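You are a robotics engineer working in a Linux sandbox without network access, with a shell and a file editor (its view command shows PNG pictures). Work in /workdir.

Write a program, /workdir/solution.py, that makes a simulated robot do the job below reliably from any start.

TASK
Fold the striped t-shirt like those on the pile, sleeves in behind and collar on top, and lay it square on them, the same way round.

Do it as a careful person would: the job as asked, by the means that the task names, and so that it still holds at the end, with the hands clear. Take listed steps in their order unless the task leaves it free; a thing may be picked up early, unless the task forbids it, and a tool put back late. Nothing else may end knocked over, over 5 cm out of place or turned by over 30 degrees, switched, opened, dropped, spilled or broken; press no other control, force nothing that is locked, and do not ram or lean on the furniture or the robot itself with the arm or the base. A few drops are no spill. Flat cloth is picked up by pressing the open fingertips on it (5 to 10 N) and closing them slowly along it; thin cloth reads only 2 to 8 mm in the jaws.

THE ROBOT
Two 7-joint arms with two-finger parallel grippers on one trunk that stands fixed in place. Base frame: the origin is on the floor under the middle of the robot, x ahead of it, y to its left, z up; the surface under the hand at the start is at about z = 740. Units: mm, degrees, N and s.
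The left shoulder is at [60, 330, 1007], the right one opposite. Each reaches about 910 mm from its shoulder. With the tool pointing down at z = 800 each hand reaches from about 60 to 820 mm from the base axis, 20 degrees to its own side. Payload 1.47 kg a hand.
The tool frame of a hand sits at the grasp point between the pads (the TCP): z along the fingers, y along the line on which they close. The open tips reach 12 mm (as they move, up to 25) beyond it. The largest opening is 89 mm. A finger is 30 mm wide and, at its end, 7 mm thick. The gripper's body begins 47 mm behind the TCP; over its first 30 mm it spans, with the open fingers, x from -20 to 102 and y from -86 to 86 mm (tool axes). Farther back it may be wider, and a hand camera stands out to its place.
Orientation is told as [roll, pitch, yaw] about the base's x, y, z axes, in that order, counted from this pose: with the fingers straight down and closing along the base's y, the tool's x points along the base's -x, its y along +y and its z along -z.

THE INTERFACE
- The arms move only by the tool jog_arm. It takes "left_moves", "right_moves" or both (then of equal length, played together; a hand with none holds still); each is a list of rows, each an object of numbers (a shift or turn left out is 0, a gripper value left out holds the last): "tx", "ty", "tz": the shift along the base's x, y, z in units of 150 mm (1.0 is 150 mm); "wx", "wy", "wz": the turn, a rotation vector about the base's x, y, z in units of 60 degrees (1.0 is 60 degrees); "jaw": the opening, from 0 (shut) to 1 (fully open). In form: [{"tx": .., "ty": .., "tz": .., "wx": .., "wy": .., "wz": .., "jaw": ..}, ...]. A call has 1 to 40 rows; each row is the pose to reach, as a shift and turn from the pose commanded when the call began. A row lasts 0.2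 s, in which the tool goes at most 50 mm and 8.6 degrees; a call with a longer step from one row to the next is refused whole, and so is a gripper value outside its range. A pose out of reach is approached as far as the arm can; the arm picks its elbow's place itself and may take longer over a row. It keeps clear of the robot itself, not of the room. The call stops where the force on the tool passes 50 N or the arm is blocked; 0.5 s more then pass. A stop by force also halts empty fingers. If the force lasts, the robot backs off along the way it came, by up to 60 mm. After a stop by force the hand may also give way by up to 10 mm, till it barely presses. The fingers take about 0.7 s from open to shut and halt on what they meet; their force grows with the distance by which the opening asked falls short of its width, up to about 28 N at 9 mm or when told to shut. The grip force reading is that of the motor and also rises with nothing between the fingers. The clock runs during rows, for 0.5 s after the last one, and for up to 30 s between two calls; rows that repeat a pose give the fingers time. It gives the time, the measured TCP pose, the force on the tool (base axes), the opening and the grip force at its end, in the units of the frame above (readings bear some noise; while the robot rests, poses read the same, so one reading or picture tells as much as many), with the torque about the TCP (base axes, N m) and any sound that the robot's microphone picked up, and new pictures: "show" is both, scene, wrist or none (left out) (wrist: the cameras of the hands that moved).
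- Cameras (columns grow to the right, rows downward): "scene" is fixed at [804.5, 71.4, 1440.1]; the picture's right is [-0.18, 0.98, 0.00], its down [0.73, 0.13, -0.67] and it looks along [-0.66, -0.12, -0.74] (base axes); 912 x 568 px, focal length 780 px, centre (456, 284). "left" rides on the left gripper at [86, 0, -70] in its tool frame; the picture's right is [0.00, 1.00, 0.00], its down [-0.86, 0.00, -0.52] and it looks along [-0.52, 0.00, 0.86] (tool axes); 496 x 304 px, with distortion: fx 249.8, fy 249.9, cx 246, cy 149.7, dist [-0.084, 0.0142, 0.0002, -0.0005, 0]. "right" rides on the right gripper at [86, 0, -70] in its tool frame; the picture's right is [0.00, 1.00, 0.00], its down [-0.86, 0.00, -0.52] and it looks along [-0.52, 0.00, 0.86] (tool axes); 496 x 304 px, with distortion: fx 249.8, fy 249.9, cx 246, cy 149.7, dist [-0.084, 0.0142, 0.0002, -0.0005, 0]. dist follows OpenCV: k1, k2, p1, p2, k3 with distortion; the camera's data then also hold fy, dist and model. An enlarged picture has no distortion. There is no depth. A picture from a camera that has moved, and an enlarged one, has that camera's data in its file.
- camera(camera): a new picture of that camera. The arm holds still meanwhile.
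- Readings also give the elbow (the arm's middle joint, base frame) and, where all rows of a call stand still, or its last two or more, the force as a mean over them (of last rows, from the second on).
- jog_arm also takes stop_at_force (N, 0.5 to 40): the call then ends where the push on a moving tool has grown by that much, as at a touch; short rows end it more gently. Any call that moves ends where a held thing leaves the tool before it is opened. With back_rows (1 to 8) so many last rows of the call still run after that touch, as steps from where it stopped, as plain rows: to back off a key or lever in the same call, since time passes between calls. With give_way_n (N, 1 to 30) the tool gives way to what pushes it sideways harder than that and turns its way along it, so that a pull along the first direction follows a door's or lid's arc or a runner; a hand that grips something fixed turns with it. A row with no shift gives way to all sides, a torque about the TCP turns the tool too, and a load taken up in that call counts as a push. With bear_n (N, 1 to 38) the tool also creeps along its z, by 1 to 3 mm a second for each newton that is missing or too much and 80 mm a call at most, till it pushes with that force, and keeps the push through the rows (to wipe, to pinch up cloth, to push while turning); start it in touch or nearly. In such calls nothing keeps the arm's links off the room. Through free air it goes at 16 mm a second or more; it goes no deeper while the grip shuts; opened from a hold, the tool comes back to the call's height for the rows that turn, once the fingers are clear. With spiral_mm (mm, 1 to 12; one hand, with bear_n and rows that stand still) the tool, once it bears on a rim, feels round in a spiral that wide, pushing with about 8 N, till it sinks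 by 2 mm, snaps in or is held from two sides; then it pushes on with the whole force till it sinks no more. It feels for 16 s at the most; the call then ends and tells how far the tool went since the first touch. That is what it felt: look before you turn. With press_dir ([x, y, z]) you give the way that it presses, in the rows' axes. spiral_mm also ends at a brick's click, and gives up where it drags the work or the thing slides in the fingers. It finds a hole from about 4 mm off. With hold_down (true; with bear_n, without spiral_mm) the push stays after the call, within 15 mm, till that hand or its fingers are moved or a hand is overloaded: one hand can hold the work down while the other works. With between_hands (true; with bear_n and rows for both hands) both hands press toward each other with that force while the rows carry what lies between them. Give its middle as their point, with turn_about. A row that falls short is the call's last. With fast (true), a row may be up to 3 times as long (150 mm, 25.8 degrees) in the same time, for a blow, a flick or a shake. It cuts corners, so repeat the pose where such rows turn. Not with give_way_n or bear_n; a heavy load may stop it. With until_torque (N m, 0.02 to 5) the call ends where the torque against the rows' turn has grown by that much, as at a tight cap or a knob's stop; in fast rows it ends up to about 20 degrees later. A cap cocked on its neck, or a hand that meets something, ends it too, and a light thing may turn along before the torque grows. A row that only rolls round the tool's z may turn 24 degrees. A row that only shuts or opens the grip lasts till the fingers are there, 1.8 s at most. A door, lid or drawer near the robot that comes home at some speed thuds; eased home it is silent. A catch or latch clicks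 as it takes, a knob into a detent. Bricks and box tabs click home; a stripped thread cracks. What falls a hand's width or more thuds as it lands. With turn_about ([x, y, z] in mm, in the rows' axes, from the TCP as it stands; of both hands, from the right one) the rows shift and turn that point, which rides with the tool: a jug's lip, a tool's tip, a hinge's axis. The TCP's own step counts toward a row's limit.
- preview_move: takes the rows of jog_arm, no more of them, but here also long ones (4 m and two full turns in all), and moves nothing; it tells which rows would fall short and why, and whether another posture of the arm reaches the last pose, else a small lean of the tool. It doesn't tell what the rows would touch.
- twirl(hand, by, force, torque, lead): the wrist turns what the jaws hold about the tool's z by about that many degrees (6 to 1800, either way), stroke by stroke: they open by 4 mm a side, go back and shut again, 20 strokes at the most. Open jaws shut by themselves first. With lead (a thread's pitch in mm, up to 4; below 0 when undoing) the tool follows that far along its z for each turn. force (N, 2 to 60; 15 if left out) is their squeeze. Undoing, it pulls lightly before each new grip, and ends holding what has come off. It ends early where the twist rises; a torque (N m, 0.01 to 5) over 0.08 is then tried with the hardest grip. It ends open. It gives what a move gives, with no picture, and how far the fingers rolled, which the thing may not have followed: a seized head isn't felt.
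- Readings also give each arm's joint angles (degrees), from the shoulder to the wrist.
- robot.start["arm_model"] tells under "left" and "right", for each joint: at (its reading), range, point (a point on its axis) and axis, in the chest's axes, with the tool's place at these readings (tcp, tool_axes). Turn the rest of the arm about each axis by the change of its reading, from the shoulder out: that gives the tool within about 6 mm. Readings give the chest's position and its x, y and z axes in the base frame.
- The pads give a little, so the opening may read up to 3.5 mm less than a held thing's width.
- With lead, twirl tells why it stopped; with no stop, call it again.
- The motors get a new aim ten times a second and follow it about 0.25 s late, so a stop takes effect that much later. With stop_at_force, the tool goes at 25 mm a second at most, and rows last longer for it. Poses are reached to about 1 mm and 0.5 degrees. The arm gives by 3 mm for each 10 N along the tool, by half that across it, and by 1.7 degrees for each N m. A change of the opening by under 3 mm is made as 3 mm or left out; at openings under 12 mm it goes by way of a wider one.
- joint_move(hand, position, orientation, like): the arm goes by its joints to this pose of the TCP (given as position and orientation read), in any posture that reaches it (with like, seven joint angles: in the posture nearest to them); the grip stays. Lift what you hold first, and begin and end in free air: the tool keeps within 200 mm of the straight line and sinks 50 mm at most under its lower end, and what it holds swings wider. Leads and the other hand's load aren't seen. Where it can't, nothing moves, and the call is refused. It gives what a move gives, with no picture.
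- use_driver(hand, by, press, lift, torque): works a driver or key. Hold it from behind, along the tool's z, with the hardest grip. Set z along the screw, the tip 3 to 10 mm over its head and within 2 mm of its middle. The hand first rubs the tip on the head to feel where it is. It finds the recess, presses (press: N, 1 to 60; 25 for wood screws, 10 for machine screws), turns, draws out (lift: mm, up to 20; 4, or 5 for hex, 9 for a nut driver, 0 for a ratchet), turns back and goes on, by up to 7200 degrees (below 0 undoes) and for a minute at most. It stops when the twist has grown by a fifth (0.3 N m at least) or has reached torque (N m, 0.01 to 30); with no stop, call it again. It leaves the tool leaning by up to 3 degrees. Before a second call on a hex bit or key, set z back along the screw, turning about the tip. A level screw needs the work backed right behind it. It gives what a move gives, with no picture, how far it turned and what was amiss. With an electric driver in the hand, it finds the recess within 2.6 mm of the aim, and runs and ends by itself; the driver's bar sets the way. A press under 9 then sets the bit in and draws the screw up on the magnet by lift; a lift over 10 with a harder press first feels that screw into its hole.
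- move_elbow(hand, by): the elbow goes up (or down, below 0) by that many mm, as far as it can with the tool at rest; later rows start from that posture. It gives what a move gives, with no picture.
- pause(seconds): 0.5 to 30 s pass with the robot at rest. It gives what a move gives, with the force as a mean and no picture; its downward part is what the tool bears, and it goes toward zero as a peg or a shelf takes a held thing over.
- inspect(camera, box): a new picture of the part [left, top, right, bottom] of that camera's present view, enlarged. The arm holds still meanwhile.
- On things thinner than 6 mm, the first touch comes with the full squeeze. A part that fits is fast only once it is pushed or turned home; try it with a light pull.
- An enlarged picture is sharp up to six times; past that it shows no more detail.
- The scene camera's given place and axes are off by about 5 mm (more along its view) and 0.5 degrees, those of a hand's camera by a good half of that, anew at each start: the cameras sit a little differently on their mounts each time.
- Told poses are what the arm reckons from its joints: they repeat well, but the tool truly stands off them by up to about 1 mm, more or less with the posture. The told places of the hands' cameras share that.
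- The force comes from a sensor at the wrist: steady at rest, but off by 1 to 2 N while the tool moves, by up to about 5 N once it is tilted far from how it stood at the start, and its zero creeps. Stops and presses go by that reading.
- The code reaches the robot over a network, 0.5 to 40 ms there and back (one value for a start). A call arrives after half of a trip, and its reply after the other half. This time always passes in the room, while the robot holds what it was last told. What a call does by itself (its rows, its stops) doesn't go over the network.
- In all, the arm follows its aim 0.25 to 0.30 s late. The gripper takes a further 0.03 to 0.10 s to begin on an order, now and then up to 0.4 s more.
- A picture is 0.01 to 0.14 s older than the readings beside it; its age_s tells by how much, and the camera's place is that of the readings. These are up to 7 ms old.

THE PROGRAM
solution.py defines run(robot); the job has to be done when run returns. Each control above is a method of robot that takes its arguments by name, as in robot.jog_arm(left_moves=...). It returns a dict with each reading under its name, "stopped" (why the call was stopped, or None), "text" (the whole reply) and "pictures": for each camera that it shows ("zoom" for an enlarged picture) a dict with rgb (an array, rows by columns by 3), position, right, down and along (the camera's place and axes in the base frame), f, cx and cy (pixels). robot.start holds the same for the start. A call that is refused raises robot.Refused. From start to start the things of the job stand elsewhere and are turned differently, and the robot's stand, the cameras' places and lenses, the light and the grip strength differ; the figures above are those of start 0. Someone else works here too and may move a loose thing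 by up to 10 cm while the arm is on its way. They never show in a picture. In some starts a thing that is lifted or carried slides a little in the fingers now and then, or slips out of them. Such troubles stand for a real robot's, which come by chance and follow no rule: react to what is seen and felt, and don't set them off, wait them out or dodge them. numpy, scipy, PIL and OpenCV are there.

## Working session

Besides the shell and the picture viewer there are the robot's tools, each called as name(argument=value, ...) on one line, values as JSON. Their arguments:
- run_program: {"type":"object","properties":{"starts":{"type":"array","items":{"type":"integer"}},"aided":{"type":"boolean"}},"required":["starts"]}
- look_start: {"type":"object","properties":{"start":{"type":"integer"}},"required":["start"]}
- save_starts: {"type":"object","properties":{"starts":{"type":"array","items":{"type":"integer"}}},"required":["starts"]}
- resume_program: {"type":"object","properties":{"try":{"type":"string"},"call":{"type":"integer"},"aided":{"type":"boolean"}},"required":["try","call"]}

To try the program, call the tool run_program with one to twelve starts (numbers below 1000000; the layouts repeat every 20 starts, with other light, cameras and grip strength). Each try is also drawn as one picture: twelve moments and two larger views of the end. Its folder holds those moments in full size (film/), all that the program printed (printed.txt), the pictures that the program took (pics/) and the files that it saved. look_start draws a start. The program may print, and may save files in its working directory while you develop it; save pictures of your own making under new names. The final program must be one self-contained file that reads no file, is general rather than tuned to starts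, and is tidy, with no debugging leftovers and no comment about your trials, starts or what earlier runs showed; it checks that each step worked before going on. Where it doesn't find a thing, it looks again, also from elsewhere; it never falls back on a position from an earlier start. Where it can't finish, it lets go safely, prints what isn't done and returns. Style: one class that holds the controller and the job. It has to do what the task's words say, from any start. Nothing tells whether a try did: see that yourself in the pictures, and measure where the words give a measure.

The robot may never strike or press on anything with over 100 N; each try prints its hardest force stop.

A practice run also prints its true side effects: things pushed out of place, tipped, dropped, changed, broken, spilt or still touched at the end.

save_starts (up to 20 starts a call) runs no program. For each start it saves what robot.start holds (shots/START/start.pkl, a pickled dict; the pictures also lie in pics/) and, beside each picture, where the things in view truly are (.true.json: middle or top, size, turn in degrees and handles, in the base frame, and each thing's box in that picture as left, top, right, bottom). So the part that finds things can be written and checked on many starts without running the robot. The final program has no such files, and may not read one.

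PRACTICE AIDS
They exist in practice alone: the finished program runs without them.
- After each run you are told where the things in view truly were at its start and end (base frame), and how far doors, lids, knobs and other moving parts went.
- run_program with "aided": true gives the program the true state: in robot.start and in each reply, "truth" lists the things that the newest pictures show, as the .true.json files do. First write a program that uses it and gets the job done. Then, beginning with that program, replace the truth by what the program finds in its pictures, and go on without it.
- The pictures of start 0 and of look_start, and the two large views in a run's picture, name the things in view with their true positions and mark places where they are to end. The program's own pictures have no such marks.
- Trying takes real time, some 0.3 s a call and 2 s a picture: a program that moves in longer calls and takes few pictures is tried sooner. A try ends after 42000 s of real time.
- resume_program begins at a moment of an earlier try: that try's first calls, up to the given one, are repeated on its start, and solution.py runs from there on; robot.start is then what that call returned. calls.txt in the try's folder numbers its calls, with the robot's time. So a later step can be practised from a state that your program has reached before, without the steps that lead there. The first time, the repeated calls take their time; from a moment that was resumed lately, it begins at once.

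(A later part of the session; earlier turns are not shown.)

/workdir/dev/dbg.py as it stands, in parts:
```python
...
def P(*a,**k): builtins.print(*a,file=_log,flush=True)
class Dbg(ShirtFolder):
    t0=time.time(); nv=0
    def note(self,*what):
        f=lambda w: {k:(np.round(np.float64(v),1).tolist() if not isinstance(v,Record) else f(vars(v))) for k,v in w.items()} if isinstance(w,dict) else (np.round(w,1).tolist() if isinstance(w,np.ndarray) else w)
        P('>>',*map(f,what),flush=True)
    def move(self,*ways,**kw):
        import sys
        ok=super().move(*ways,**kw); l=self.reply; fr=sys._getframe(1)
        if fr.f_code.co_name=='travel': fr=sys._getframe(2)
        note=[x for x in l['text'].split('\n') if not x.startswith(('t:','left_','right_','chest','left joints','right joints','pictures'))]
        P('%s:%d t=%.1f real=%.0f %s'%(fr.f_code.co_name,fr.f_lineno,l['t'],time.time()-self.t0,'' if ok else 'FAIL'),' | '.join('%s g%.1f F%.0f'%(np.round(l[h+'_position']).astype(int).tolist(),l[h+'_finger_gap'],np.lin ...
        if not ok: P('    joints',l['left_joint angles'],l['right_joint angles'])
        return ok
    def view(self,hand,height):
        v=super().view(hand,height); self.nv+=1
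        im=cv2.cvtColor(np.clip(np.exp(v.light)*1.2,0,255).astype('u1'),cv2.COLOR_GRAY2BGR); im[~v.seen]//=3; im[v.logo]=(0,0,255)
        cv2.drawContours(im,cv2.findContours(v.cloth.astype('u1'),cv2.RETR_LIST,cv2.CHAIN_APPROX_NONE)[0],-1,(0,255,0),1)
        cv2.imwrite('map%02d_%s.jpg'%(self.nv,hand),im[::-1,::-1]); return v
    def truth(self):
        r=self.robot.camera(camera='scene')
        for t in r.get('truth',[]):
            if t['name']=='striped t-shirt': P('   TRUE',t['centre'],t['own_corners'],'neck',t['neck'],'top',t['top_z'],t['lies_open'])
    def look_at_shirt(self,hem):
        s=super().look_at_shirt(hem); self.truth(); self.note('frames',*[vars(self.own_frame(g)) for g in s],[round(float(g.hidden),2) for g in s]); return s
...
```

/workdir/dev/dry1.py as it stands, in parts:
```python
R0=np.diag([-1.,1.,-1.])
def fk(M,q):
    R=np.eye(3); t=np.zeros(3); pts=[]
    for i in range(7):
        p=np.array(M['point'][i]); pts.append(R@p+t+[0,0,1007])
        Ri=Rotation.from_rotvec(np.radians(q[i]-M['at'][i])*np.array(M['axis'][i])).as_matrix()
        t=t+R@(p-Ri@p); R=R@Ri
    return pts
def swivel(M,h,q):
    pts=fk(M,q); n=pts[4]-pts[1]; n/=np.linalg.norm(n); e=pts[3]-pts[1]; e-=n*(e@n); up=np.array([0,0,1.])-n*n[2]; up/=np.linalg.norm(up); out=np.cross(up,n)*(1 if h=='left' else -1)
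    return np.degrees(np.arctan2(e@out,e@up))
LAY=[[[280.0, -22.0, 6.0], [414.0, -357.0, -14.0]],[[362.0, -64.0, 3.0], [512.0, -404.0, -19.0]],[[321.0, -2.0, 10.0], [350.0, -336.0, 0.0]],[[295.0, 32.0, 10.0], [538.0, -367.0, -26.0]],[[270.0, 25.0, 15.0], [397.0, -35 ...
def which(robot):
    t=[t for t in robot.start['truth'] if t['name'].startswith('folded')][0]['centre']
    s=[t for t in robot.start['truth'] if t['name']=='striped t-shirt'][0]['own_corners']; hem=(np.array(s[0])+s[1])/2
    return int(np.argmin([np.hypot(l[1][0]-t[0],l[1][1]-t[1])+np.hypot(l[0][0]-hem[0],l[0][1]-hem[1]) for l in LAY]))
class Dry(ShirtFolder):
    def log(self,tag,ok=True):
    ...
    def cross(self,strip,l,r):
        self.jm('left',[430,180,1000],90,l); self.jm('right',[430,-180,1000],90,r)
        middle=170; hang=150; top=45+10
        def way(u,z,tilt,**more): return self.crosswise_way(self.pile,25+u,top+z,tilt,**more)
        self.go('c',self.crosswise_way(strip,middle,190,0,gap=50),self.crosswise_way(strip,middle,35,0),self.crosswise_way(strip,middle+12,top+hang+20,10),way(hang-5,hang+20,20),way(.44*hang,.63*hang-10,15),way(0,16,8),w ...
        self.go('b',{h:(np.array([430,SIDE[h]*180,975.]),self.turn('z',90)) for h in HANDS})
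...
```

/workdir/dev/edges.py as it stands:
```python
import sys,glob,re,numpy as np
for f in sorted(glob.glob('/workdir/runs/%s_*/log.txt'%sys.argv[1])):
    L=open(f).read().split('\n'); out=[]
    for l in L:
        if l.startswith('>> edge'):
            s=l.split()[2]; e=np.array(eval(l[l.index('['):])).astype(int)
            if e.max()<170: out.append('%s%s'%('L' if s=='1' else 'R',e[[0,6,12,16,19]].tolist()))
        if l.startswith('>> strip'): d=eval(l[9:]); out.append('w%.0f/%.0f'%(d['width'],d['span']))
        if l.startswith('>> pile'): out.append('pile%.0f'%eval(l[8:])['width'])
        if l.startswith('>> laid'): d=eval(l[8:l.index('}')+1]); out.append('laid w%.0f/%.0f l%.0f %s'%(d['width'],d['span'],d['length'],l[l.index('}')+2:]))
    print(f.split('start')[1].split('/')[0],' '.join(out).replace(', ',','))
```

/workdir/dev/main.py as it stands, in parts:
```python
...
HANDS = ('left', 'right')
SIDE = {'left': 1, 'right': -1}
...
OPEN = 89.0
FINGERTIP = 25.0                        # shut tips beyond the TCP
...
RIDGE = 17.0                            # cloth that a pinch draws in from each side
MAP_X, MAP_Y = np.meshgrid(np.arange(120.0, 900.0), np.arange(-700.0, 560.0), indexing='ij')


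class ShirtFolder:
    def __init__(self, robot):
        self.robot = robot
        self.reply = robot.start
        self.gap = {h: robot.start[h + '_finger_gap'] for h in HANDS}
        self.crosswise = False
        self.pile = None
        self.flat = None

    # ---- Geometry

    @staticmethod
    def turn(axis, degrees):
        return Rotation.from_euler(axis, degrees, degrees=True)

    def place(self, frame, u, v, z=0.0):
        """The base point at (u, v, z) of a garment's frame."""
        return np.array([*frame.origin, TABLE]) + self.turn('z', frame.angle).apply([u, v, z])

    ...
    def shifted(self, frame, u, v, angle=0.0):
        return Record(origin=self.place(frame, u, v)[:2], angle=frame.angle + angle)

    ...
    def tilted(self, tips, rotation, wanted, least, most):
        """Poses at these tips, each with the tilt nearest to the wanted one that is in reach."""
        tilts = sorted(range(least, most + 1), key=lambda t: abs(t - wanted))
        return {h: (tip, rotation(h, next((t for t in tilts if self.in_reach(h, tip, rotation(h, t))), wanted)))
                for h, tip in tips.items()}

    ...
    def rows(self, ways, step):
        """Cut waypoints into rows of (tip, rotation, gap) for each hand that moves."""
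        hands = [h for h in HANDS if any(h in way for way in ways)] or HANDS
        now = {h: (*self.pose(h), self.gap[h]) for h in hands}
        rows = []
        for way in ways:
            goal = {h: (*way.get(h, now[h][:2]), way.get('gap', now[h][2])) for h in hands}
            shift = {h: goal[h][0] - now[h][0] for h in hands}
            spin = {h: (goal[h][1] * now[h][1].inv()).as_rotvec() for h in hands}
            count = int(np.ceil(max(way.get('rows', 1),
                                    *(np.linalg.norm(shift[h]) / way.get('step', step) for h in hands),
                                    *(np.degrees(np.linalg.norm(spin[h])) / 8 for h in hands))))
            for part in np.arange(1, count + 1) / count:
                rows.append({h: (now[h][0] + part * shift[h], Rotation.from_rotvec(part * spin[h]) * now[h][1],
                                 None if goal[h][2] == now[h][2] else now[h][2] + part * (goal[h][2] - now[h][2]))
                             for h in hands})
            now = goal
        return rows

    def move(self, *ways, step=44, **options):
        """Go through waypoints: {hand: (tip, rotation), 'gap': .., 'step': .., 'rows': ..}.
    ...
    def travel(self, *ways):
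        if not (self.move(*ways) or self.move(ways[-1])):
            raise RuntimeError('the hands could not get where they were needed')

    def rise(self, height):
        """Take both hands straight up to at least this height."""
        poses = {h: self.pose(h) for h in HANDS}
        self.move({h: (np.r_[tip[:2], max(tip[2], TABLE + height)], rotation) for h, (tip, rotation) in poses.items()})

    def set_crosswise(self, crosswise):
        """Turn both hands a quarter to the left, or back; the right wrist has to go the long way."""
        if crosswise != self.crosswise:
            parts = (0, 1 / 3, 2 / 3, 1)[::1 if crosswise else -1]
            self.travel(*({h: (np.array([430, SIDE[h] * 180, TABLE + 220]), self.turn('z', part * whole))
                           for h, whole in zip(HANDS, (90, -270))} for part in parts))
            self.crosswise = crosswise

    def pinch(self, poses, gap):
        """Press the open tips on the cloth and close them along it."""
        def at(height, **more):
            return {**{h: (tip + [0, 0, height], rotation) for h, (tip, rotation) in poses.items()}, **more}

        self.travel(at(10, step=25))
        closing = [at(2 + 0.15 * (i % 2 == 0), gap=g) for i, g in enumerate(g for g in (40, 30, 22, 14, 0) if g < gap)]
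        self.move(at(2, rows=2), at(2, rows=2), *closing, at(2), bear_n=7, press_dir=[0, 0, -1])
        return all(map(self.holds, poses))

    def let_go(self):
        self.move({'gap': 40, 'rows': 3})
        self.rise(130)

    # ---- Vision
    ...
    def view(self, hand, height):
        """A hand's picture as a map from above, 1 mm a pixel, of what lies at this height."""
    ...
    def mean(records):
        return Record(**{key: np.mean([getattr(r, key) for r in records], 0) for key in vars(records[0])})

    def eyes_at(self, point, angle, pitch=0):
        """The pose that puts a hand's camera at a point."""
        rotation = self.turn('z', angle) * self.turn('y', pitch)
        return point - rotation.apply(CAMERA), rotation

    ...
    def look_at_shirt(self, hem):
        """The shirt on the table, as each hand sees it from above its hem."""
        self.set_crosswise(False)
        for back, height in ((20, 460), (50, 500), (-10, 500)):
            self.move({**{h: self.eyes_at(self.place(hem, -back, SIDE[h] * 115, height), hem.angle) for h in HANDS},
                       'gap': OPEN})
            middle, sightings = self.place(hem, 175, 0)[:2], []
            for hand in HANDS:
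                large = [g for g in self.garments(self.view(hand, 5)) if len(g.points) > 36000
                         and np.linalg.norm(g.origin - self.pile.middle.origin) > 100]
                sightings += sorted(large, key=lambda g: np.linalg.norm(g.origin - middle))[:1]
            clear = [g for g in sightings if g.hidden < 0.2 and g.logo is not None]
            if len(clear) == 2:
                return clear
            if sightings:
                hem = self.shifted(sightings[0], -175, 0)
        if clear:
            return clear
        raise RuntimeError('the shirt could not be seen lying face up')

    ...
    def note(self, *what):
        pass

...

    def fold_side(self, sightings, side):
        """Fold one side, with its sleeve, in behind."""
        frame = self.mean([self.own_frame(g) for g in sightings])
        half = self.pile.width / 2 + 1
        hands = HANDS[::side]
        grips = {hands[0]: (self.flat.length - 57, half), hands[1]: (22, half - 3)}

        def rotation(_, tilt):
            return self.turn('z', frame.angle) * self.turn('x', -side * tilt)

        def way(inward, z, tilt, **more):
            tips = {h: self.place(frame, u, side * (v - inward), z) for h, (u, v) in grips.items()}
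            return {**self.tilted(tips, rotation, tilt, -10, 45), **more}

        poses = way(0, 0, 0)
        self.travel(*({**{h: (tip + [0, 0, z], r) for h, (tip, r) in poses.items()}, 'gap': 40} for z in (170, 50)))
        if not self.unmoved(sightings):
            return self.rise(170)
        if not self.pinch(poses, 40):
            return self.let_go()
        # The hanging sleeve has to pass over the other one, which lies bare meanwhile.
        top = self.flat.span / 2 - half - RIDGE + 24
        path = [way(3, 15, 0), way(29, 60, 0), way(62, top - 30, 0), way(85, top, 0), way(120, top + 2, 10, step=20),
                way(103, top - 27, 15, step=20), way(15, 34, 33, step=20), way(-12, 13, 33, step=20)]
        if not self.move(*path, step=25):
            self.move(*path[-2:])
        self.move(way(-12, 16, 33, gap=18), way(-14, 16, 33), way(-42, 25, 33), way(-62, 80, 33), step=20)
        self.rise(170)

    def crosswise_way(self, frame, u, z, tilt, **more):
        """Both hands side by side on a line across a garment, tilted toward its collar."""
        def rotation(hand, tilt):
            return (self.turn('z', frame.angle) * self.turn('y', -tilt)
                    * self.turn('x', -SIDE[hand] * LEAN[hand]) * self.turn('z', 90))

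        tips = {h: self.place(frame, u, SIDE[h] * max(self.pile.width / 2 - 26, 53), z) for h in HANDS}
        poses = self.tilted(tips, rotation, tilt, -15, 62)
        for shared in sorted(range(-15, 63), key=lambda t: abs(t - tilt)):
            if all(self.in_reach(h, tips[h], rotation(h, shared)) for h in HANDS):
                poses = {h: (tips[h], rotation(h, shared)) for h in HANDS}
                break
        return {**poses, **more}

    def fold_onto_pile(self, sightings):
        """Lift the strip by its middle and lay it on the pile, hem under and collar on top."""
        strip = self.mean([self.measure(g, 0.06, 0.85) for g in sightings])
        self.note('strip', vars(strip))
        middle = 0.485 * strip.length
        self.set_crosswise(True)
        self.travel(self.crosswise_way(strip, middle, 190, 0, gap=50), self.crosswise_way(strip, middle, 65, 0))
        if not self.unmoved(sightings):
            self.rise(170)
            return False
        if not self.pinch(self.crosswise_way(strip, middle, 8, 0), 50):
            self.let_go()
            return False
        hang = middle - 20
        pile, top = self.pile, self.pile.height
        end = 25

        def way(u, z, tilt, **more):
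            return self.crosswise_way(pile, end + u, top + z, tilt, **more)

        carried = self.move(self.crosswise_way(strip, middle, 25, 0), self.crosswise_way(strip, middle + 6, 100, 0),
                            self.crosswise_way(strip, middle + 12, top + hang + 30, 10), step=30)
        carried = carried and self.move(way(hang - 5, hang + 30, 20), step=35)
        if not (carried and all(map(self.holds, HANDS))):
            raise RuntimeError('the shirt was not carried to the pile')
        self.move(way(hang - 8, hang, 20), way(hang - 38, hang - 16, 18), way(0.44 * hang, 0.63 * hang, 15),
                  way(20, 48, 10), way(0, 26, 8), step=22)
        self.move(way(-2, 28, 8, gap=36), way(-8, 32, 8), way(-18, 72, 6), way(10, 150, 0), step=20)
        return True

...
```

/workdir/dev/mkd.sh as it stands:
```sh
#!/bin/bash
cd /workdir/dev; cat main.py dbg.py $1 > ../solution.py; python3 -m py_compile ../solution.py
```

```bash
cd /workdir/dev; python3 - <<'EOF'
s=open('main.py').read()
def rep(a,b,n=1):
    global s
    assert s.count(a)==n,(s.count(a),a)
    s=s.replace(a,b)
rep("""MAP_X, MAP_Y =""","""# Joint angles for a hand that waits, by its yaw: the elbows stand out, clear of the other
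# arm, but crosswise the right one stands back, so that it can fold up beside the pile.
POSTURE = {('left', 0): [-70, 58, 118, 123, -49, 93, -118], ('right', 0): [-70, 58, 118, 123, -49, 93, -118],
           ('left', 90): [-78, 42, 118, 124, -37, 80, -36], ('right', 90): [18, -15, 4, 127, 1, 68, 111]}
MAP_X, MAP_Y =""")
rep("        self.crosswise = False\n","        self.yaw = 0\n")
a=s.index("    def set_crosswise"); b=s.index("    def pinch")
s=s[:a]+'''    def stand_by(self, yaw):
        """Take each hand to its own side, upright and at this yaw, with its arm in a known posture."""
        tips = {h: np.array([430, SIDE[h] * 200, TABLE + 235]) for h in HANDS}
        self.move({h: (tips[h], self.turn('z', self.yaw)) for h in HANDS})
        for hand in HANDS:
            self.reply = self.robot.joint_move(hand=hand, position=(tips[hand] + [0, 0, FINGERTIP]).tolist(),
                                               orientation=[0, 0, yaw], like=POSTURE[hand, yaw])
        self.yaw = yaw

'''+s[b:]
rep('''    def let_go(self):
        self.move({'gap': 40, 'rows': 3})
        self.rise(130)
''','''    def release(self, gap):
        """Open the jaws where they stand."""
        for _ in range(3):
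            self.move({'gap': gap, 'rows': 2})
            if all(self.reply[h + '_finger_gap'] > gap - 4 for h in HANDS):
                break

    def let_go(self):
        self.release(40)
        self.rise(170)
''')
rep("None if goal[h][2] == now[h][2] else now[h][2] + part * (goal[h][2] - now[h][2]))","now[h][2] + part * (goal[h][2] - now[h][2]) if 'gap' in way else None)")
rep("rotation = self.turn('z', angle) * self.turn('y', pitch)","rotation = self.turn('z', angle + self.yaw) * self.turn('y', pitch)")
rep("""        self.set_crosswise(False)
        for back, height in""","""        if self.yaw:
            self.stand_by(0)
        for back, height in""")
a=s.index("    def fold_side"); b=s.index("    def crosswise_way")
s=s[:a]+'''    def fold_side(self, sightings, side):
        """Fold one side, with its sleeve, in behind."""
        frame = self.mean([self.own_frame(g) for g in sightings])
        half = self.pile.width / 2 - self.DEEPER
        hands = HANDS[::side]
        grips = {hands[0]: self.flat.length - 57, hands[1]: 22}

        def rotation(_, tilt):
            return self.turn('z', frame.angle) * self.turn('x', -side * tilt)

        def way(inward, z, tilt, **more):
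            tips = {h: self.place(frame, u, side * (half - inward), z) for h, u in grips.items()}
            if z > 100:
                k = self.HEM
                tips[hands[1]] = self.place(frame, 22 + 45 * (1 - k) ** 2, side * (half - 17 - (inward - 17) * k), z * k)
            return {**self.tilted(tips, rotation, tilt, -10, 45), **more}

        poses = way(0, 0, 0)
        self.stand_by(0)
        self.travel(*({**{h: (tip + [0, 0, z], r) for h, (tip, r) in poses.items()}, 'gap': 40} for z in (170, 50)))
        if not self.unmoved(sightings):
            return self.rise(170)
        if not self.pinch(poses, 40):
            return self.let_go()
        # The hanging sleeve has to pass over the other one, which lies bare meanwhile.
        top = self.flat.span / 2 - half - RIDGE + 22
        e = self.END
        path = [way(3, 15, 0), way(29, 60, 0), way(65, top - 32, 0), way(92, top - 4, 0), way(130, top + 2, 10, step=20),
                way(115, top - 27, 15, step=20), way(e + 27, 34, 33, step=20), way(e, 13, 33, step=20), way(e, 16, 33)]
        if not self.move(*path, step=25):
            self.move(*path[-3:])
        self.release(18)
        self.move(way(e - 30, 25, 33), way(e - 50, 80, 25), way(e - 50, 99, 15), step=20)
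        self.rise(170)

'''+s[b:]
rep("        self.set_crosswise(True)\n","        self.stand_by(90)\n")
rep("""way(20, 48, 10), way(0, 26, 8), step=22)
        self.move(way(-2, 28, 8, gap=36), way(-8, 32, 8), way(-18, 72, 6), way(10, 150, 0), step=20)
""","""way(20, 48, 10), way(0, 26, 8), way(-2, 28, 8), step=22)
        self.release(36)
        self.move(way(-8, 32, 8), way(-18, 72, 6), way(10, 150, 0), step=20)
""")
rep("""        self.set_crosswise(False)
        top = self.look""","""        self.move({'left': (np.array([430, 150, TABLE + 235]), self.turn('z', self.yaw))})
        top = self.look""")
rep("class ShirtFolder:\n","class ShirtFolder:\n    DEEPER, HEM, END = 6, 1.0, 8\n\n")
open('main.py','w').write(s)

s=open('dbg.py').read()
rep("class Dbg(ShirtFolder):","""def fk(M,q):
    R=np.eye(3); t=np.zeros(3); pts=[]
    for i in range(7):
        p=np.array(M['point'][i]); pts.append(R@p+t+[0,0,1007])
        Ri=Rotation.from_rotvec(np.radians(q[i]-M['at'][i])*np.array(M['axis'][i])).as_matrix()
        t=t+R@(p-Ri@p); R=R@Ri
    return pts
def swivel(M,h,q):
    pts=fk(M,q); n=pts[4]-pts[1]; n/=np.linalg.norm(n); e=pts[3]-pts[1]; e-=n*(e@n); up=np.array([0,0,1.])-n*n[2]; up/=np.linalg.norm(up); out=np.cross(up,n)*(1 if h=='left' else -1)
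    return np.degrees(np.arctan2(e@out,e@up))
LAY=[[[280.0, -22.0, 6.0], [414.0, -357.0, -14.0]],[[362.0, -64.0, 3.0], [512.0, -404.0, -19.0]],[[321.0, -2.0, 10.0], [350.0, -336.0, 0.0]],[[295.0, 32.0, 10.0], [538.0, -367.0, -26.0]],[[270.0, 25.0, 15.0], [397.0, -356.0, -5.0]],[[290.0, 30.0, -2.0], [434.0, -376.0, 12.0]],[[286.0, -6.0, 6.0], [404.0, -352.0, -12.0]],[[339.0, -2.0, -7.0], [420.0, -390.0, 2.0]],[[288.0, 138.0, -5.0], [370.0, -228.0, -32.0]],[[275.0, 10.0, -1.0], [411.0, -368.0, -2.0]],[[266.0, 135.0, 10.0], [512.0, -229.0, 5.0]],[[270.0, 38.0, 2.0], [453.0, -364.0, 0.0]],[[306.0, 13.0, 9.0], [517.0, -367.0, -7.0]],[[338.0, -8.0, 7.0], [437.0, -376.0, 0.0]],[[272.0, 4.0, 13.0], [366.0, -347.0, -35.0]],[[306.0, 62.0, 6.0], [433.0, -292.0, 11.0]],[[316.0, -10.0, 7.0], [379.0, -311.0, -25.0]],[[294.0, -6.0, 9.0], [482.0, -309.0, -18.0]],[[270.0, 30.0, 7.0], [444.0, -358.0, -3.0]],[[288.0, -28.0, -3.0], [354.0, -413.0, 10.0]]]
def which(robot):
    t=[t for t in robot.start['truth'] if t['name'].startswith('folded')][0]['centre']
    s=[t for t in robot.start['truth'] if t['name']=='striped t-shirt'][0]['own_corners']; hem=(np.array(s[0])+s[1])/2
    return int(np.argmin([np.hypot(l[1][0]-t[0],l[1][1]-t[1])+np.hypot(l[0][0]-hem[0],l[0][1]-hem[1]) for l in LAY]))
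class Dbg(ShirtFolder):""")
rep("""'%s g%.1f F%.0f'%(np.round(l[h+'_position']).astype(int).tolist(),l[h+'_finger_gap'],np.linalg.norm(l[h+'_wrist_force']))""","""'%s g%.1f F%.0f sw%.0f'%(np.round(l[h+'_position']).astype(int).tolist(),l[h+'_finger_gap'],np.linalg.norm(l[h+'_wrist_force']),swivel(self.robot.start['arm_model'][h],h,l[h+'_joint angles']))""")
open('dbg.py','w').write(s)
EOF
cat > dry2.py <<'EOF'

class Dry(Dbg):
    def own_frame(self,g): return g
    def measure(self,g,a,b): return Record(origin=g.origin,angle=g.angle,width=155,length=350,span=160)
    def unmoved(self,s): return True
    def pinch(self,poses,gap):
        self.travel({h:(t+[0,0,10],r) for h,(t,r) in poses.items()}); return True
    def holds(self,h): return True
    def look(self,hem): self.move({**{h: self.eyes_at(self.place(hem, -20, SIDE[h] * 115, 440), hem.angle) for h in HANDS},'gap': OPEN})
    def job(self):
        global TABLE
        TABLE=760.; i=which(self.robot); P('layout',i); s,p=LAY[i]
        frame=Record(origin=np.array(s[:2]),angle=s[2]); self.pile=self.shifted(Record(origin=np.array(p[:2]),angle=p[2]),-87,0); self.pile.width=159; self.pile.height=25
        self.flat=Record(length=355,span=431)
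        self.rise(200); first=-1 if s[1]>100 else 1
        self.look(frame); self.fold_side([frame],first); self.look(frame); frame=self.shifted(frame,0,first*12); self.fold_side([frame],-first); self.look(frame)
        self.fold_onto_pile([frame])
        self.move({'left': (np.array([430, 150, TABLE + 235]), self.turn('z', self.yaw))})
        g=self.shifted(self.pile,87,0)
        self.move({'right': self.eyes_at(self.place(g, -15, 0, 340), g.angle, 20), 'gap': OPEN}); self.view('right',20)
def run(robot): Dry(robot).run()
EOF
./mkd.sh dry2.py
```

```text
(no output)
```

run_program(starts=[101,103,108,110,114,116,102,119,104,107,112,115], aided=true)

```text
start 101: the program ran to its end; ended at 82 s after 35 calls; force stops 0; side effects: none; picture: runs/018_start101/film.png
truly, at the start (base frame, mm): striped t-shirt middle [544.0, -54.0, 742.0], its own corners (two of the hem, then the upper outer ends) [[354.0, 71.0, 742.0], [369.0, -198.0, 744.0], [642.0, -258.0, 743.0], [620.0, 160.0, 743.0]], the middle of its top edge [704.0, -45.0, 742.0], 100% lying open; folded striped t-shirt middle [512.0, -404.0, 770.0], turned -109.0 degrees; folded striped t-shirt middle [520.0, -410.0, 750.0], turned -111.0 degrees
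truly, at the end (base frame, mm): striped t-shirt middle [544.0, -54.0, 742.0], its own corners (two of the hem, then the upper outer ends) [[354.0, 71.0, 742.0], [369.0, -198.0, 744.0], [642.0, -258.0, 743.0], [620.0, 160.0, 743.0]], the middle of its top edge [704.0, -45.0, 742.0], 100% lying open; folded striped t-shirt middle [512.0, -404.0, 770.0], turned -109.0 degrees; folded striped t-shirt middle [520.0, -410.0, 750.0], turned -111.0 degrees

start 103: the program ran to its end; ended at 80 s after 35 calls; force stops 0; side effects: none; picture: runs/018_start103/film.png
truly, at the start (base frame, mm): striped t-shirt middle [474.0, 64.0, 742.0], its own corners (two of the hem, then the upper outer ends) [[272.0, 165.0, 742.0], [318.0, -100.0, 744.0], [597.0, -127.0, 743.0], [525.0, 285.0, 743.0]], the middle of its top edge [633.0, 92.0, 742.0], 100% lying open; folded striped t-shirt middle [538.0, -367.0, 770.0], turned -116.0 degrees; folded striped t-shirt middle [546.0, -370.0, 750.0], turned -119.0 degrees
truly, at the end (base frame, mm): striped t-shirt middle [474.0, 64.0, 742.0], its own corners (two of the hem, then the upper outer ends) [[272.0, 165.0, 742.0], [318.0, -100.0, 744.0], [597.0, -127.0, 743.0], [525.0, 285.0, 743.0]], the middle of its top edge [633.0, 92.0, 742.0], 100% lying open; folded striped t-shirt middle [538.0, -367.0, 770.0], turned -116.0 degrees; folded striped t-shirt middle [546.0, -370.0, 750.0], turned -119.0 degrees

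start 108: the program ran to its end; ended at 84 s after 35 calls; force stops 0; side effects: none; picture: runs/018_start108/film.png
truly, at the start (base frame, mm): striped t-shirt middle [470.0, 123.0, 742.0], its own corners (two of the hem, then the upper outer ends) [[300.0, 272.0, 742.0], [277.0, 4.0, 744.0], [539.0, -93.0, 743.0], [575.0, 323.0, 743.0]], the middle of its top edge [630.0, 109.0, 742.0], 100% lying open; folded striped t-shirt middle [370.0, -228.0, 770.0], turned -122.0 degrees; folded striped t-shirt middle [378.0, -228.0, 750.0], turned -125.0 degrees
truly, at the end (base frame, mm): striped t-shirt middle [470.0, 123.0, 742.0], its own corners (two of the hem, then the upper outer ends) [[300.0, 272.0, 742.0], [277.0, 4.0, 744.0], [539.0, -93.0, 743.0], [575.0, 323.0, 743.0]], the middle of its top edge [630.0, 109.0, 742.0], 100% lying open; folded striped t-shirt middle [370.0, -228.0, 770.0], turned -122.0 degrees; folded striped t-shirt middle [378.0, -228.0, 750.0], turned -125.0 degrees

start 110: the program ran to its end; ended at 83 s after 35 calls; force stops 0; side effects: none; picture: runs/018_start110/film.png
truly, at the start (base frame, mm): striped t-shirt middle [445.0, 166.0, 742.0], its own corners (two of the hem, then the upper outer ends) [[243.0, 268.0, 742.0], [289.0, 2.0, 744.0], [567.0, -26.0, 743.0], [497.0, 386.0, 743.0]], the middle of its top edge [604.0, 193.0, 742.0], 100% lying open; folded striped t-shirt middle [512.0, -229.0, 770.0], turned -85.0 degrees; folded striped t-shirt middle [521.0, -222.0, 750.0], turned -87.0 degrees
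truly, at the end (base frame, mm): striped t-shirt middle [445.0, 166.0, 742.0], its own corners (two of the hem, then the upper outer ends) [[243.0, 268.0, 742.0], [289.0, 2.0, 744.0], [567.0, -26.0, 743.0], [497.0, 386.0, 743.0]], the middle of its top edge [604.0, 193.0, 742.0], 100% lying open; folded striped t-shirt middle [512.0, -229.0, 770.0], turned -85.0 degrees; folded striped t-shirt middle [521.0, -222.0, 750.0], turned -87.0 degrees

start 114: the program ran to its end; ended at 79 s after 35 calls; force stops 0; side effects: none; picture: runs/018_start114/film.png
truly, at the start (base frame, mm): striped t-shirt middle [448.0, 45.0, 742.0], its own corners (two of the hem, then the upper outer ends) [[241.0, 135.0, 742.0], [302.0, -127.0, 744.0], [581.0, -139.0, 743.0], [486.0, 268.0, 743.0]], the middle of its top edge [605.0, 82.0, 742.0], 100% lying open; folded striped t-shirt middle [366.0, -347.0, 770.0], turned -125.0 degrees; folded striped t-shirt middle [374.0, -346.0, 750.0], turned -127.0 degrees
truly, at the end (base frame, mm): striped t-shirt middle [448.0, 45.0, 742.0], its own corners (two of the hem, then the upper outer ends) [[241.0, 135.0, 742.0], [302.0, -127.0, 744.0], [581.0, -139.0, 743.0], [486.0, 268.0, 743.0]], the middle of its top edge [605.0, 82.0, 742.0], 100% lying open; folded striped t-shirt middle [366.0, -347.0, 770.0], turned -125.0 degrees; folded striped t-shirt middle [374.0, -346.0, 750.0], turned -127.0 degrees

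start 116: the program ran to its end; ended at 73 s after 35 calls; force stops 0; side effects: none; picture: runs/018_start116/film.png
truly, at the start (base frame, mm): striped t-shirt middle [496.0, 13.0, 742.0], its own corners (two of the hem, then the upper outer ends) [[299.0, 123.0, 742.0], [333.0, -144.0, 744.0], [610.0, -184.0, 743.0], [557.0, 231.0, 743.0]], the middle of its top edge [656.0, 33.0, 742.0], 100% lying open; folded striped t-shirt middle [379.0, -311.0, 770.0], turned -115.0 degrees; folded striped t-shirt middle [387.0, -314.0, 750.0], turned -118.0 degrees
truly, at the end (base frame, mm): striped t-shirt middle [496.0, 13.0, 742.0], its own corners (two of the hem, then the upper outer ends) [[299.0, 123.0, 742.0], [333.0, -144.0, 744.0], [610.0, -184.0, 743.0], [557.0, 231.0, 743.0]], the middle of its top edge [656.0, 33.0, 742.0], 100% lying open; folded striped t-shirt middle [379.0, -311.0, 770.0], turned -115.0 degrees; folded striped t-shirt middle [387.0, -314.0, 750.0], turned -118.0 degrees

start 102: the program ran to its end; ended at 80 s after 35 calls; force stops 0; side effects: none; picture: runs/018_start102/film.png
truly, at the start (base frame, mm): striped t-shirt middle [500.0, 29.0, 742.0], its own corners (two of the hem, then the upper outer ends) [[298.0, 131.0, 742.0], [344.0, -134.0, 744.0], [622.0, -162.0, 743.0], [552.0, 250.0, 743.0]], the middle of its top edge [659.0, 56.0, 742.0], 100% lying open; folded striped t-shirt middle [350.0, -336.0, 770.0], turned -90.0 degrees; folded striped t-shirt middle [358.0, -333.0, 750.0], turned -92.0 degrees
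truly, at the end (base frame, mm): striped t-shirt middle [500.0, 29.0, 742.0], its own corners (two of the hem, then the upper outer ends) [[298.0, 131.0, 742.0], [344.0, -134.0, 744.0], [622.0, -162.0, 743.0], [552.0, 250.0, 743.0]], the middle of its top edge [659.0, 56.0, 742.0], 100% lying open; folded striped t-shirt middle [350.0, -336.0, 770.0], turned -90.0 degrees; folded striped t-shirt middle [358.0, -333.0, 750.0], turned -92.0 degrees

start 119: the program ran to its end; ended at 82 s after 35 calls; force stops 0; side effects: none; picture: runs/018_start119/film.png
truly, at the start (base frame, mm): striped t-shirt middle [470.0, -37.0, 742.0], its own corners (two of the hem, then the upper outer ends) [[295.0, 107.0, 742.0], [281.0, -162.0, 744.0], [547.0, -250.0, 743.0], [568.0, 167.0, 743.0]], the middle of its top edge [630.0, -45.0, 742.0], 100% lying open; folded striped t-shirt middle [354.0, -413.0, 770.0], turned -80.0 degrees; folded striped t-shirt middle [363.0, -402.0, 750.0], turned -82.0 degrees
truly, at the end (base frame, mm): striped t-shirt middle [470.0, -37.0, 742.0], its own corners (two of the hem, then the upper outer ends) [[295.0, 107.0, 742.0], [281.0, -162.0, 744.0], [547.0, -250.0, 743.0], [568.0, 167.0, 743.0]], the middle of its top edge [630.0, -45.0, 742.0], 100% lying open; folded striped t-shirt middle [354.0, -413.0, 770.0], turned -80.0 degrees; folded striped t-shirt middle [363.0, -402.0, 750.0], turned -82.0 degrees

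start 104: the program ran to its end; ended at 82 s after 35 calls; force stops 0; side effects: none; picture: runs/018_start104/film.png
truly, at the start (base frame, mm): striped t-shirt middle [445.0, 73.0, 742.0], its own corners (two of the hem, then the upper outer ends) [[234.0, 155.0, 742.0], [306.0, -105.0, 744.0], [585.0, -105.0, 743.0], [474.0, 298.0, 743.0]], the middle of its top edge [601.0, 116.0, 742.0], 100% lying open; folded striped t-shirt middle [397.0, -356.0, 770.0], turned -95.0 degrees; folded striped t-shirt middle [405.0, -358.0, 750.0], turned -98.0 degrees
truly, at the end (base frame, mm): striped t-shirt middle [445.0, 73.0, 742.0], its own corners (two of the hem, then the upper outer ends) [[234.0, 155.0, 742.0], [306.0, -105.0, 744.0], [585.0, -105.0, 743.0], [474.0, 298.0, 743.0]], the middle of its top edge [601.0, 116.0, 742.0], 100% lying open; folded striped t-shirt middle [397.0, -356.0, 770.0], turned -95.0 degrees; folded striped t-shirt middle [405.0, -358.0, 750.0], turned -98.0 degrees

start 107: the program ran to its end; ended at 77 s after 35 calls; force stops 0; side effects: none; picture: runs/018_start107/film.png
truly, at the start (base frame, mm): striped t-shirt middle [520.0, -23.0, 742.0], its own corners (two of the hem, then the upper outer ends) [[355.0, 132.0, 742.0], [323.0, -135.0, 744.0], [582.0, -241.0, 743.0], [631.0, 174.0, 743.0]], the middle of its top edge [679.0, -42.0, 742.0], 100% lying open; folded striped t-shirt middle [420.0, -390.0, 770.0], turned -88.0 degrees; folded striped t-shirt middle [428.0, -387.0, 750.0], turned -91.0 degrees
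truly, at the end (base frame, mm): striped t-shirt middle [520.0, -23.0, 742.0], its own corners (two of the hem, then the upper outer ends) [[355.0, 132.0, 742.0], [323.0, -135.0, 744.0], [582.0, -241.0, 743.0], [631.0, 174.0, 743.0]], the middle of its top edge [679.0, -42.0, 742.0], 100% lying open; folded striped t-shirt middle [420.0, -390.0, 770.0], turned -88.0 degrees; folded striped t-shirt middle [428.0, -387.0, 750.0], turned -91.0 degrees

start 112: the program ran to its end; ended at 81 s after 35 calls; force stops 0; side effects: none; picture: runs/018_start112/film.png
truly, at the start (base frame, mm): striped t-shirt middle [487.0, 41.0, 742.0], its own corners (two of the hem, then the upper outer ends) [[286.0, 146.0, 742.0], [327.0, -120.0, 744.0], [605.0, -152.0, 743.0], [541.0, 261.0, 743.0]], the middle of its top edge [646.0, 65.0, 742.0], 100% lying open; folded striped t-shirt middle [517.0, -367.0, 770.0], turned -97.0 degrees; folded striped t-shirt middle [525.0, -370.0, 750.0], turned -99.0 degrees; wicker basket middle [870.0, 490.0, 805.0], turned -87.0 degrees
truly, at the end (base frame, mm): striped t-shirt middle [487.0, 41.0, 742.0], its own corners (two of the hem, then the upper outer ends) [[286.0, 146.0, 742.0], [327.0, -120.0, 744.0], [605.0, -152.0, 743.0], [541.0, 261.0, 743.0]], the middle of its top edge [646.0, 65.0, 742.0], 100% lying open; folded striped t-shirt middle [517.0, -367.0, 770.0], turned -97.0 degrees; folded striped t-shirt middle [525.0, -370.0, 750.0], turned -99.0 degrees

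start 115: the program ran to its end; ended at 78 s after 35 calls; force stops 0; side effects: none; picture: runs/018_start115/film.png
truly, at the start (base frame, mm): striped t-shirt middle [488.0, 81.0, 742.0], its own corners (two of the hem, then the upper outer ends) [[292.0, 196.0, 742.0], [321.0, -72.0, 744.0], [597.0, -117.0, 743.0], [552.0, 299.0, 743.0]], the middle of its top edge [648.0, 98.0, 742.0], 100% lying open; folded striped t-shirt middle [432.0, -293.0, 770.0], turned -79.0 degrees; folded striped t-shirt middle [441.0, -281.0, 750.0], turned -82.0 degrees
truly, at the end (base frame, mm): striped t-shirt middle [488.0, 81.0, 742.0], its own corners (two of the hem, then the upper outer ends) [[292.0, 196.0, 742.0], [321.0, -72.0, 744.0], [597.0, -117.0, 743.0], [552.0, 299.0, 743.0]], the middle of its top edge [648.0, 98.0, 742.0], 100% lying open; folded striped t-shirt middle [432.0, -293.0, 770.0], turned -79.0 degrees; folded striped t-shirt middle [441.0, -281.0, 750.0], turned -82.0 degrees
```

```bash
cd /workdir/runs; grep -H "FAIL" 018_*/log.txt | cut -c1-360; cat 018_*/printed.txt; echo; cut -c1-170 018_start110/log.txt
```

```text
018_start110/log.txt:rise:147 t=49.0 real=123 FAIL [541, 295, 918] g17.7 F0 sw75 | [268, 248, 896] g17.7 F0 sw49 right hand out of reach, approached as far as the arm can: row 1 (row 1: the arm would meet the other arm; short by 22.0 mm and 0.0 degrees)

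layout 10
rise:147 t=0.8 real=3  [463, 310, 1023] g88.7 F0 sw29 | [461, -40, 1004] g88.7 F0 sw1
look:556 t=2.4 real=7  [311, 259, 1130] g88.7 F1 sw37 | [351, 33, 1130] g88.7 F0 sw-1
stand_by:152 t=4.3 real=13  [431, 200, 1020] g88.7 F0 sw19 | [430, -200, 1021] g88.7 F1 sw1
fold_side:401 t=14.9 real=39  [300, 66, 835] g39.7 F0 sw44 | [572, 114, 835] g40.0 F1 sw62
pinch:554 t=15.8 real=42  [301, 66, 795] g39.7 F0 sw41 | [572, 114, 794] g40.0 F1 sw62
fold_side:411 t=20.8 real=53  [302, 61, 797] g39.7 F0 sw32 | [574, 109, 797] g40.0 F0 sw77
release:171 t=22.2 real=57  [302, 61, 797] g17.7 F0 sw32 | [574, 109, 797] g18.0 F0 sw77
fold_side:414 t=24.3 real=62  [308, 19, 883] g17.7 F0 sw24 | [581, 67, 884] g18.0 F0 sw68
rise:147 t=25.3 real=64  [308, 19, 954] g17.7 F0 sw25 | [581, 67, 954] g18.0 F0 sw69
look:556 t=28.1 real=70  [312, 259, 1130] g88.7 F0 sw83 | [352, 32, 1130] g88.7 F1 sw54
stand_by:152 t=30.8 real=77  [430, 201, 1020] g88.7 F0 sw75 | [429, -198, 1020] g88.7 F1 sw74
fold_side:401 t=37.4 real=93  [548, 247, 835] g39.7 F0 sw66 | [277, 199, 835] g39.7 F1 sw48
pinch:554 t=38.3 real=95  [548, 248, 795] g39.7 F0 sw66 | [277, 199, 794] g39.7 F1 sw48
fold_side:411 t=43.3 real=108  [548, 253, 797] g39.7 F0 sw85 | [276, 206, 797] g39.7 F0 sw46
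release:171 t=44.6 real=112  [548, 253, 797] g17.7 F0 sw85 | [277, 205, 798] g17.7 F0 sw46
fold_side:414 t=47.4 real=119  [541, 296, 882] g17.7 F0 sw75 | [267, 247, 882] g17.7 F0 sw49
rise:147 t=49.0 real=123 FAIL [541, 295, 918] g17.7 F0 sw75 | [268, 248, 896] g17.7 F0 sw49 right hand out of reach, approached as far as the arm can: row 1 (row 1: the a
    joints [-77.3, 69.1, 99.8, 117.8, -57.6, 76.6, -129.2] [44.5, 58.7, 59.5, 58.9, -49.8, 98.7, -97.6]
look:556 t=51.3 real=129  [312, 248, 1130] g88.7 F0 sw68 | [353, 21, 1130] g88.7 F1 sw44
>> strip {'origin': [268.1, 123.2], 'angle': 10.0, 'width': 155.0, 'length': 350.0, 'span': 160.0}
stand_by:152 t=53.9 real=135  [430, 201, 1021] g88.7 F0 sw59 | [431, -199, 1021] g88.7 F0 sw67
fold_onto_pile:437 t=65.8 real=165  [424, 214, 849] g49.6 F0 sw59 | [446, 95, 850] g50.5 F1 sw6
pinch:554 t=66.9 real=168  [425, 214, 801] g49.6 F0 sw56 | [446, 93, 801] g50.5 F0 sw7
fold_onto_pile:451 t=69.2 real=173  [432, 215, 988] g49.6 F0 sw63 | [454, 95, 989] g50.5 F0 sw2
fold_onto_pile:453 t=72.5 real=180  [581, -161, 987] g49.6 F1 sw43 | [591, -282, 987] g50.5 F0 sw0
fold_onto_pile:456 t=75.7 real=188  [439, -173, 836] g49.6 F0 sw41 | [450, -295, 837] g50.5 F0 sw1
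release:171 t=76.8 real=191  [439, -173, 836] g35.6 F1 sw41 | [450, -295, 837] g36.3 F0 sw1
fold_onto_pile:459 t=79.2 real=197  [454, -172, 959] g35.6 F0 sw48 | [466, -294, 960] g36.3 F0 sw1
job:565 t=81.4 real=202  [431, 151, 1019] g35.6 F1 sw52 | [465, -294, 959] g36.3 F1 sw1
job:567 t=83.0 real=206  [431, 150, 1019] g35.6 F1 sw51 | [493, -173, 1006] g88.7 F1 sw1
```

```bash
cd /workdir/dev; python3 - <<'EOF'
s=open('main.py').read()
def rep(a,b,n=1):
    global s
    assert s.count(a)==n,(s.count(a),a)
    s=s.replace(a,b)
rep("            if z > 100:\n","            if 100 < z < 169:\n")
rep("""way(e - 50, 80, 25), way(e - 50, 99, 15), step=20)
        self.rise(170)
""","""way(e - 50, 80, 22), way(e - 45, 170, 0, step=44), step=20)
""")
rep("        if not (carried and all(map(self.holds, HANDS))):","        self.note('carried')\n        if not (carried and all(map(self.holds, HANDS))):")
open('main.py','w').write(s)
s=open('dbg.py').read()
rep("        P('>>',*map(f,what),flush=True)\n","        P('>>',*map(f,what),flush=True)\n        if what[0]=='carried': self.view('left',self.pile.height-5)\n")
open('dbg.py','w').write(s)
EOF
cat > var.py <<'EOF'

def run(robot):
    d=Dbg(robot); v=which(robot)%3
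    d.DEEPER,d.HEM,d.END=[(6,1.0,8),(6,.72,8),(8,.72,0)][v]; P('>> variant',v); d.run()
EOF
sed -i "s/        if l.startswith('>> pile')/        if l.startswith('>> variant'): out.append('V'+l[11:])\n        if l.startswith('>> pile')/" edges.py; ./mkd.sh var.py
```

```text
(no output)
```

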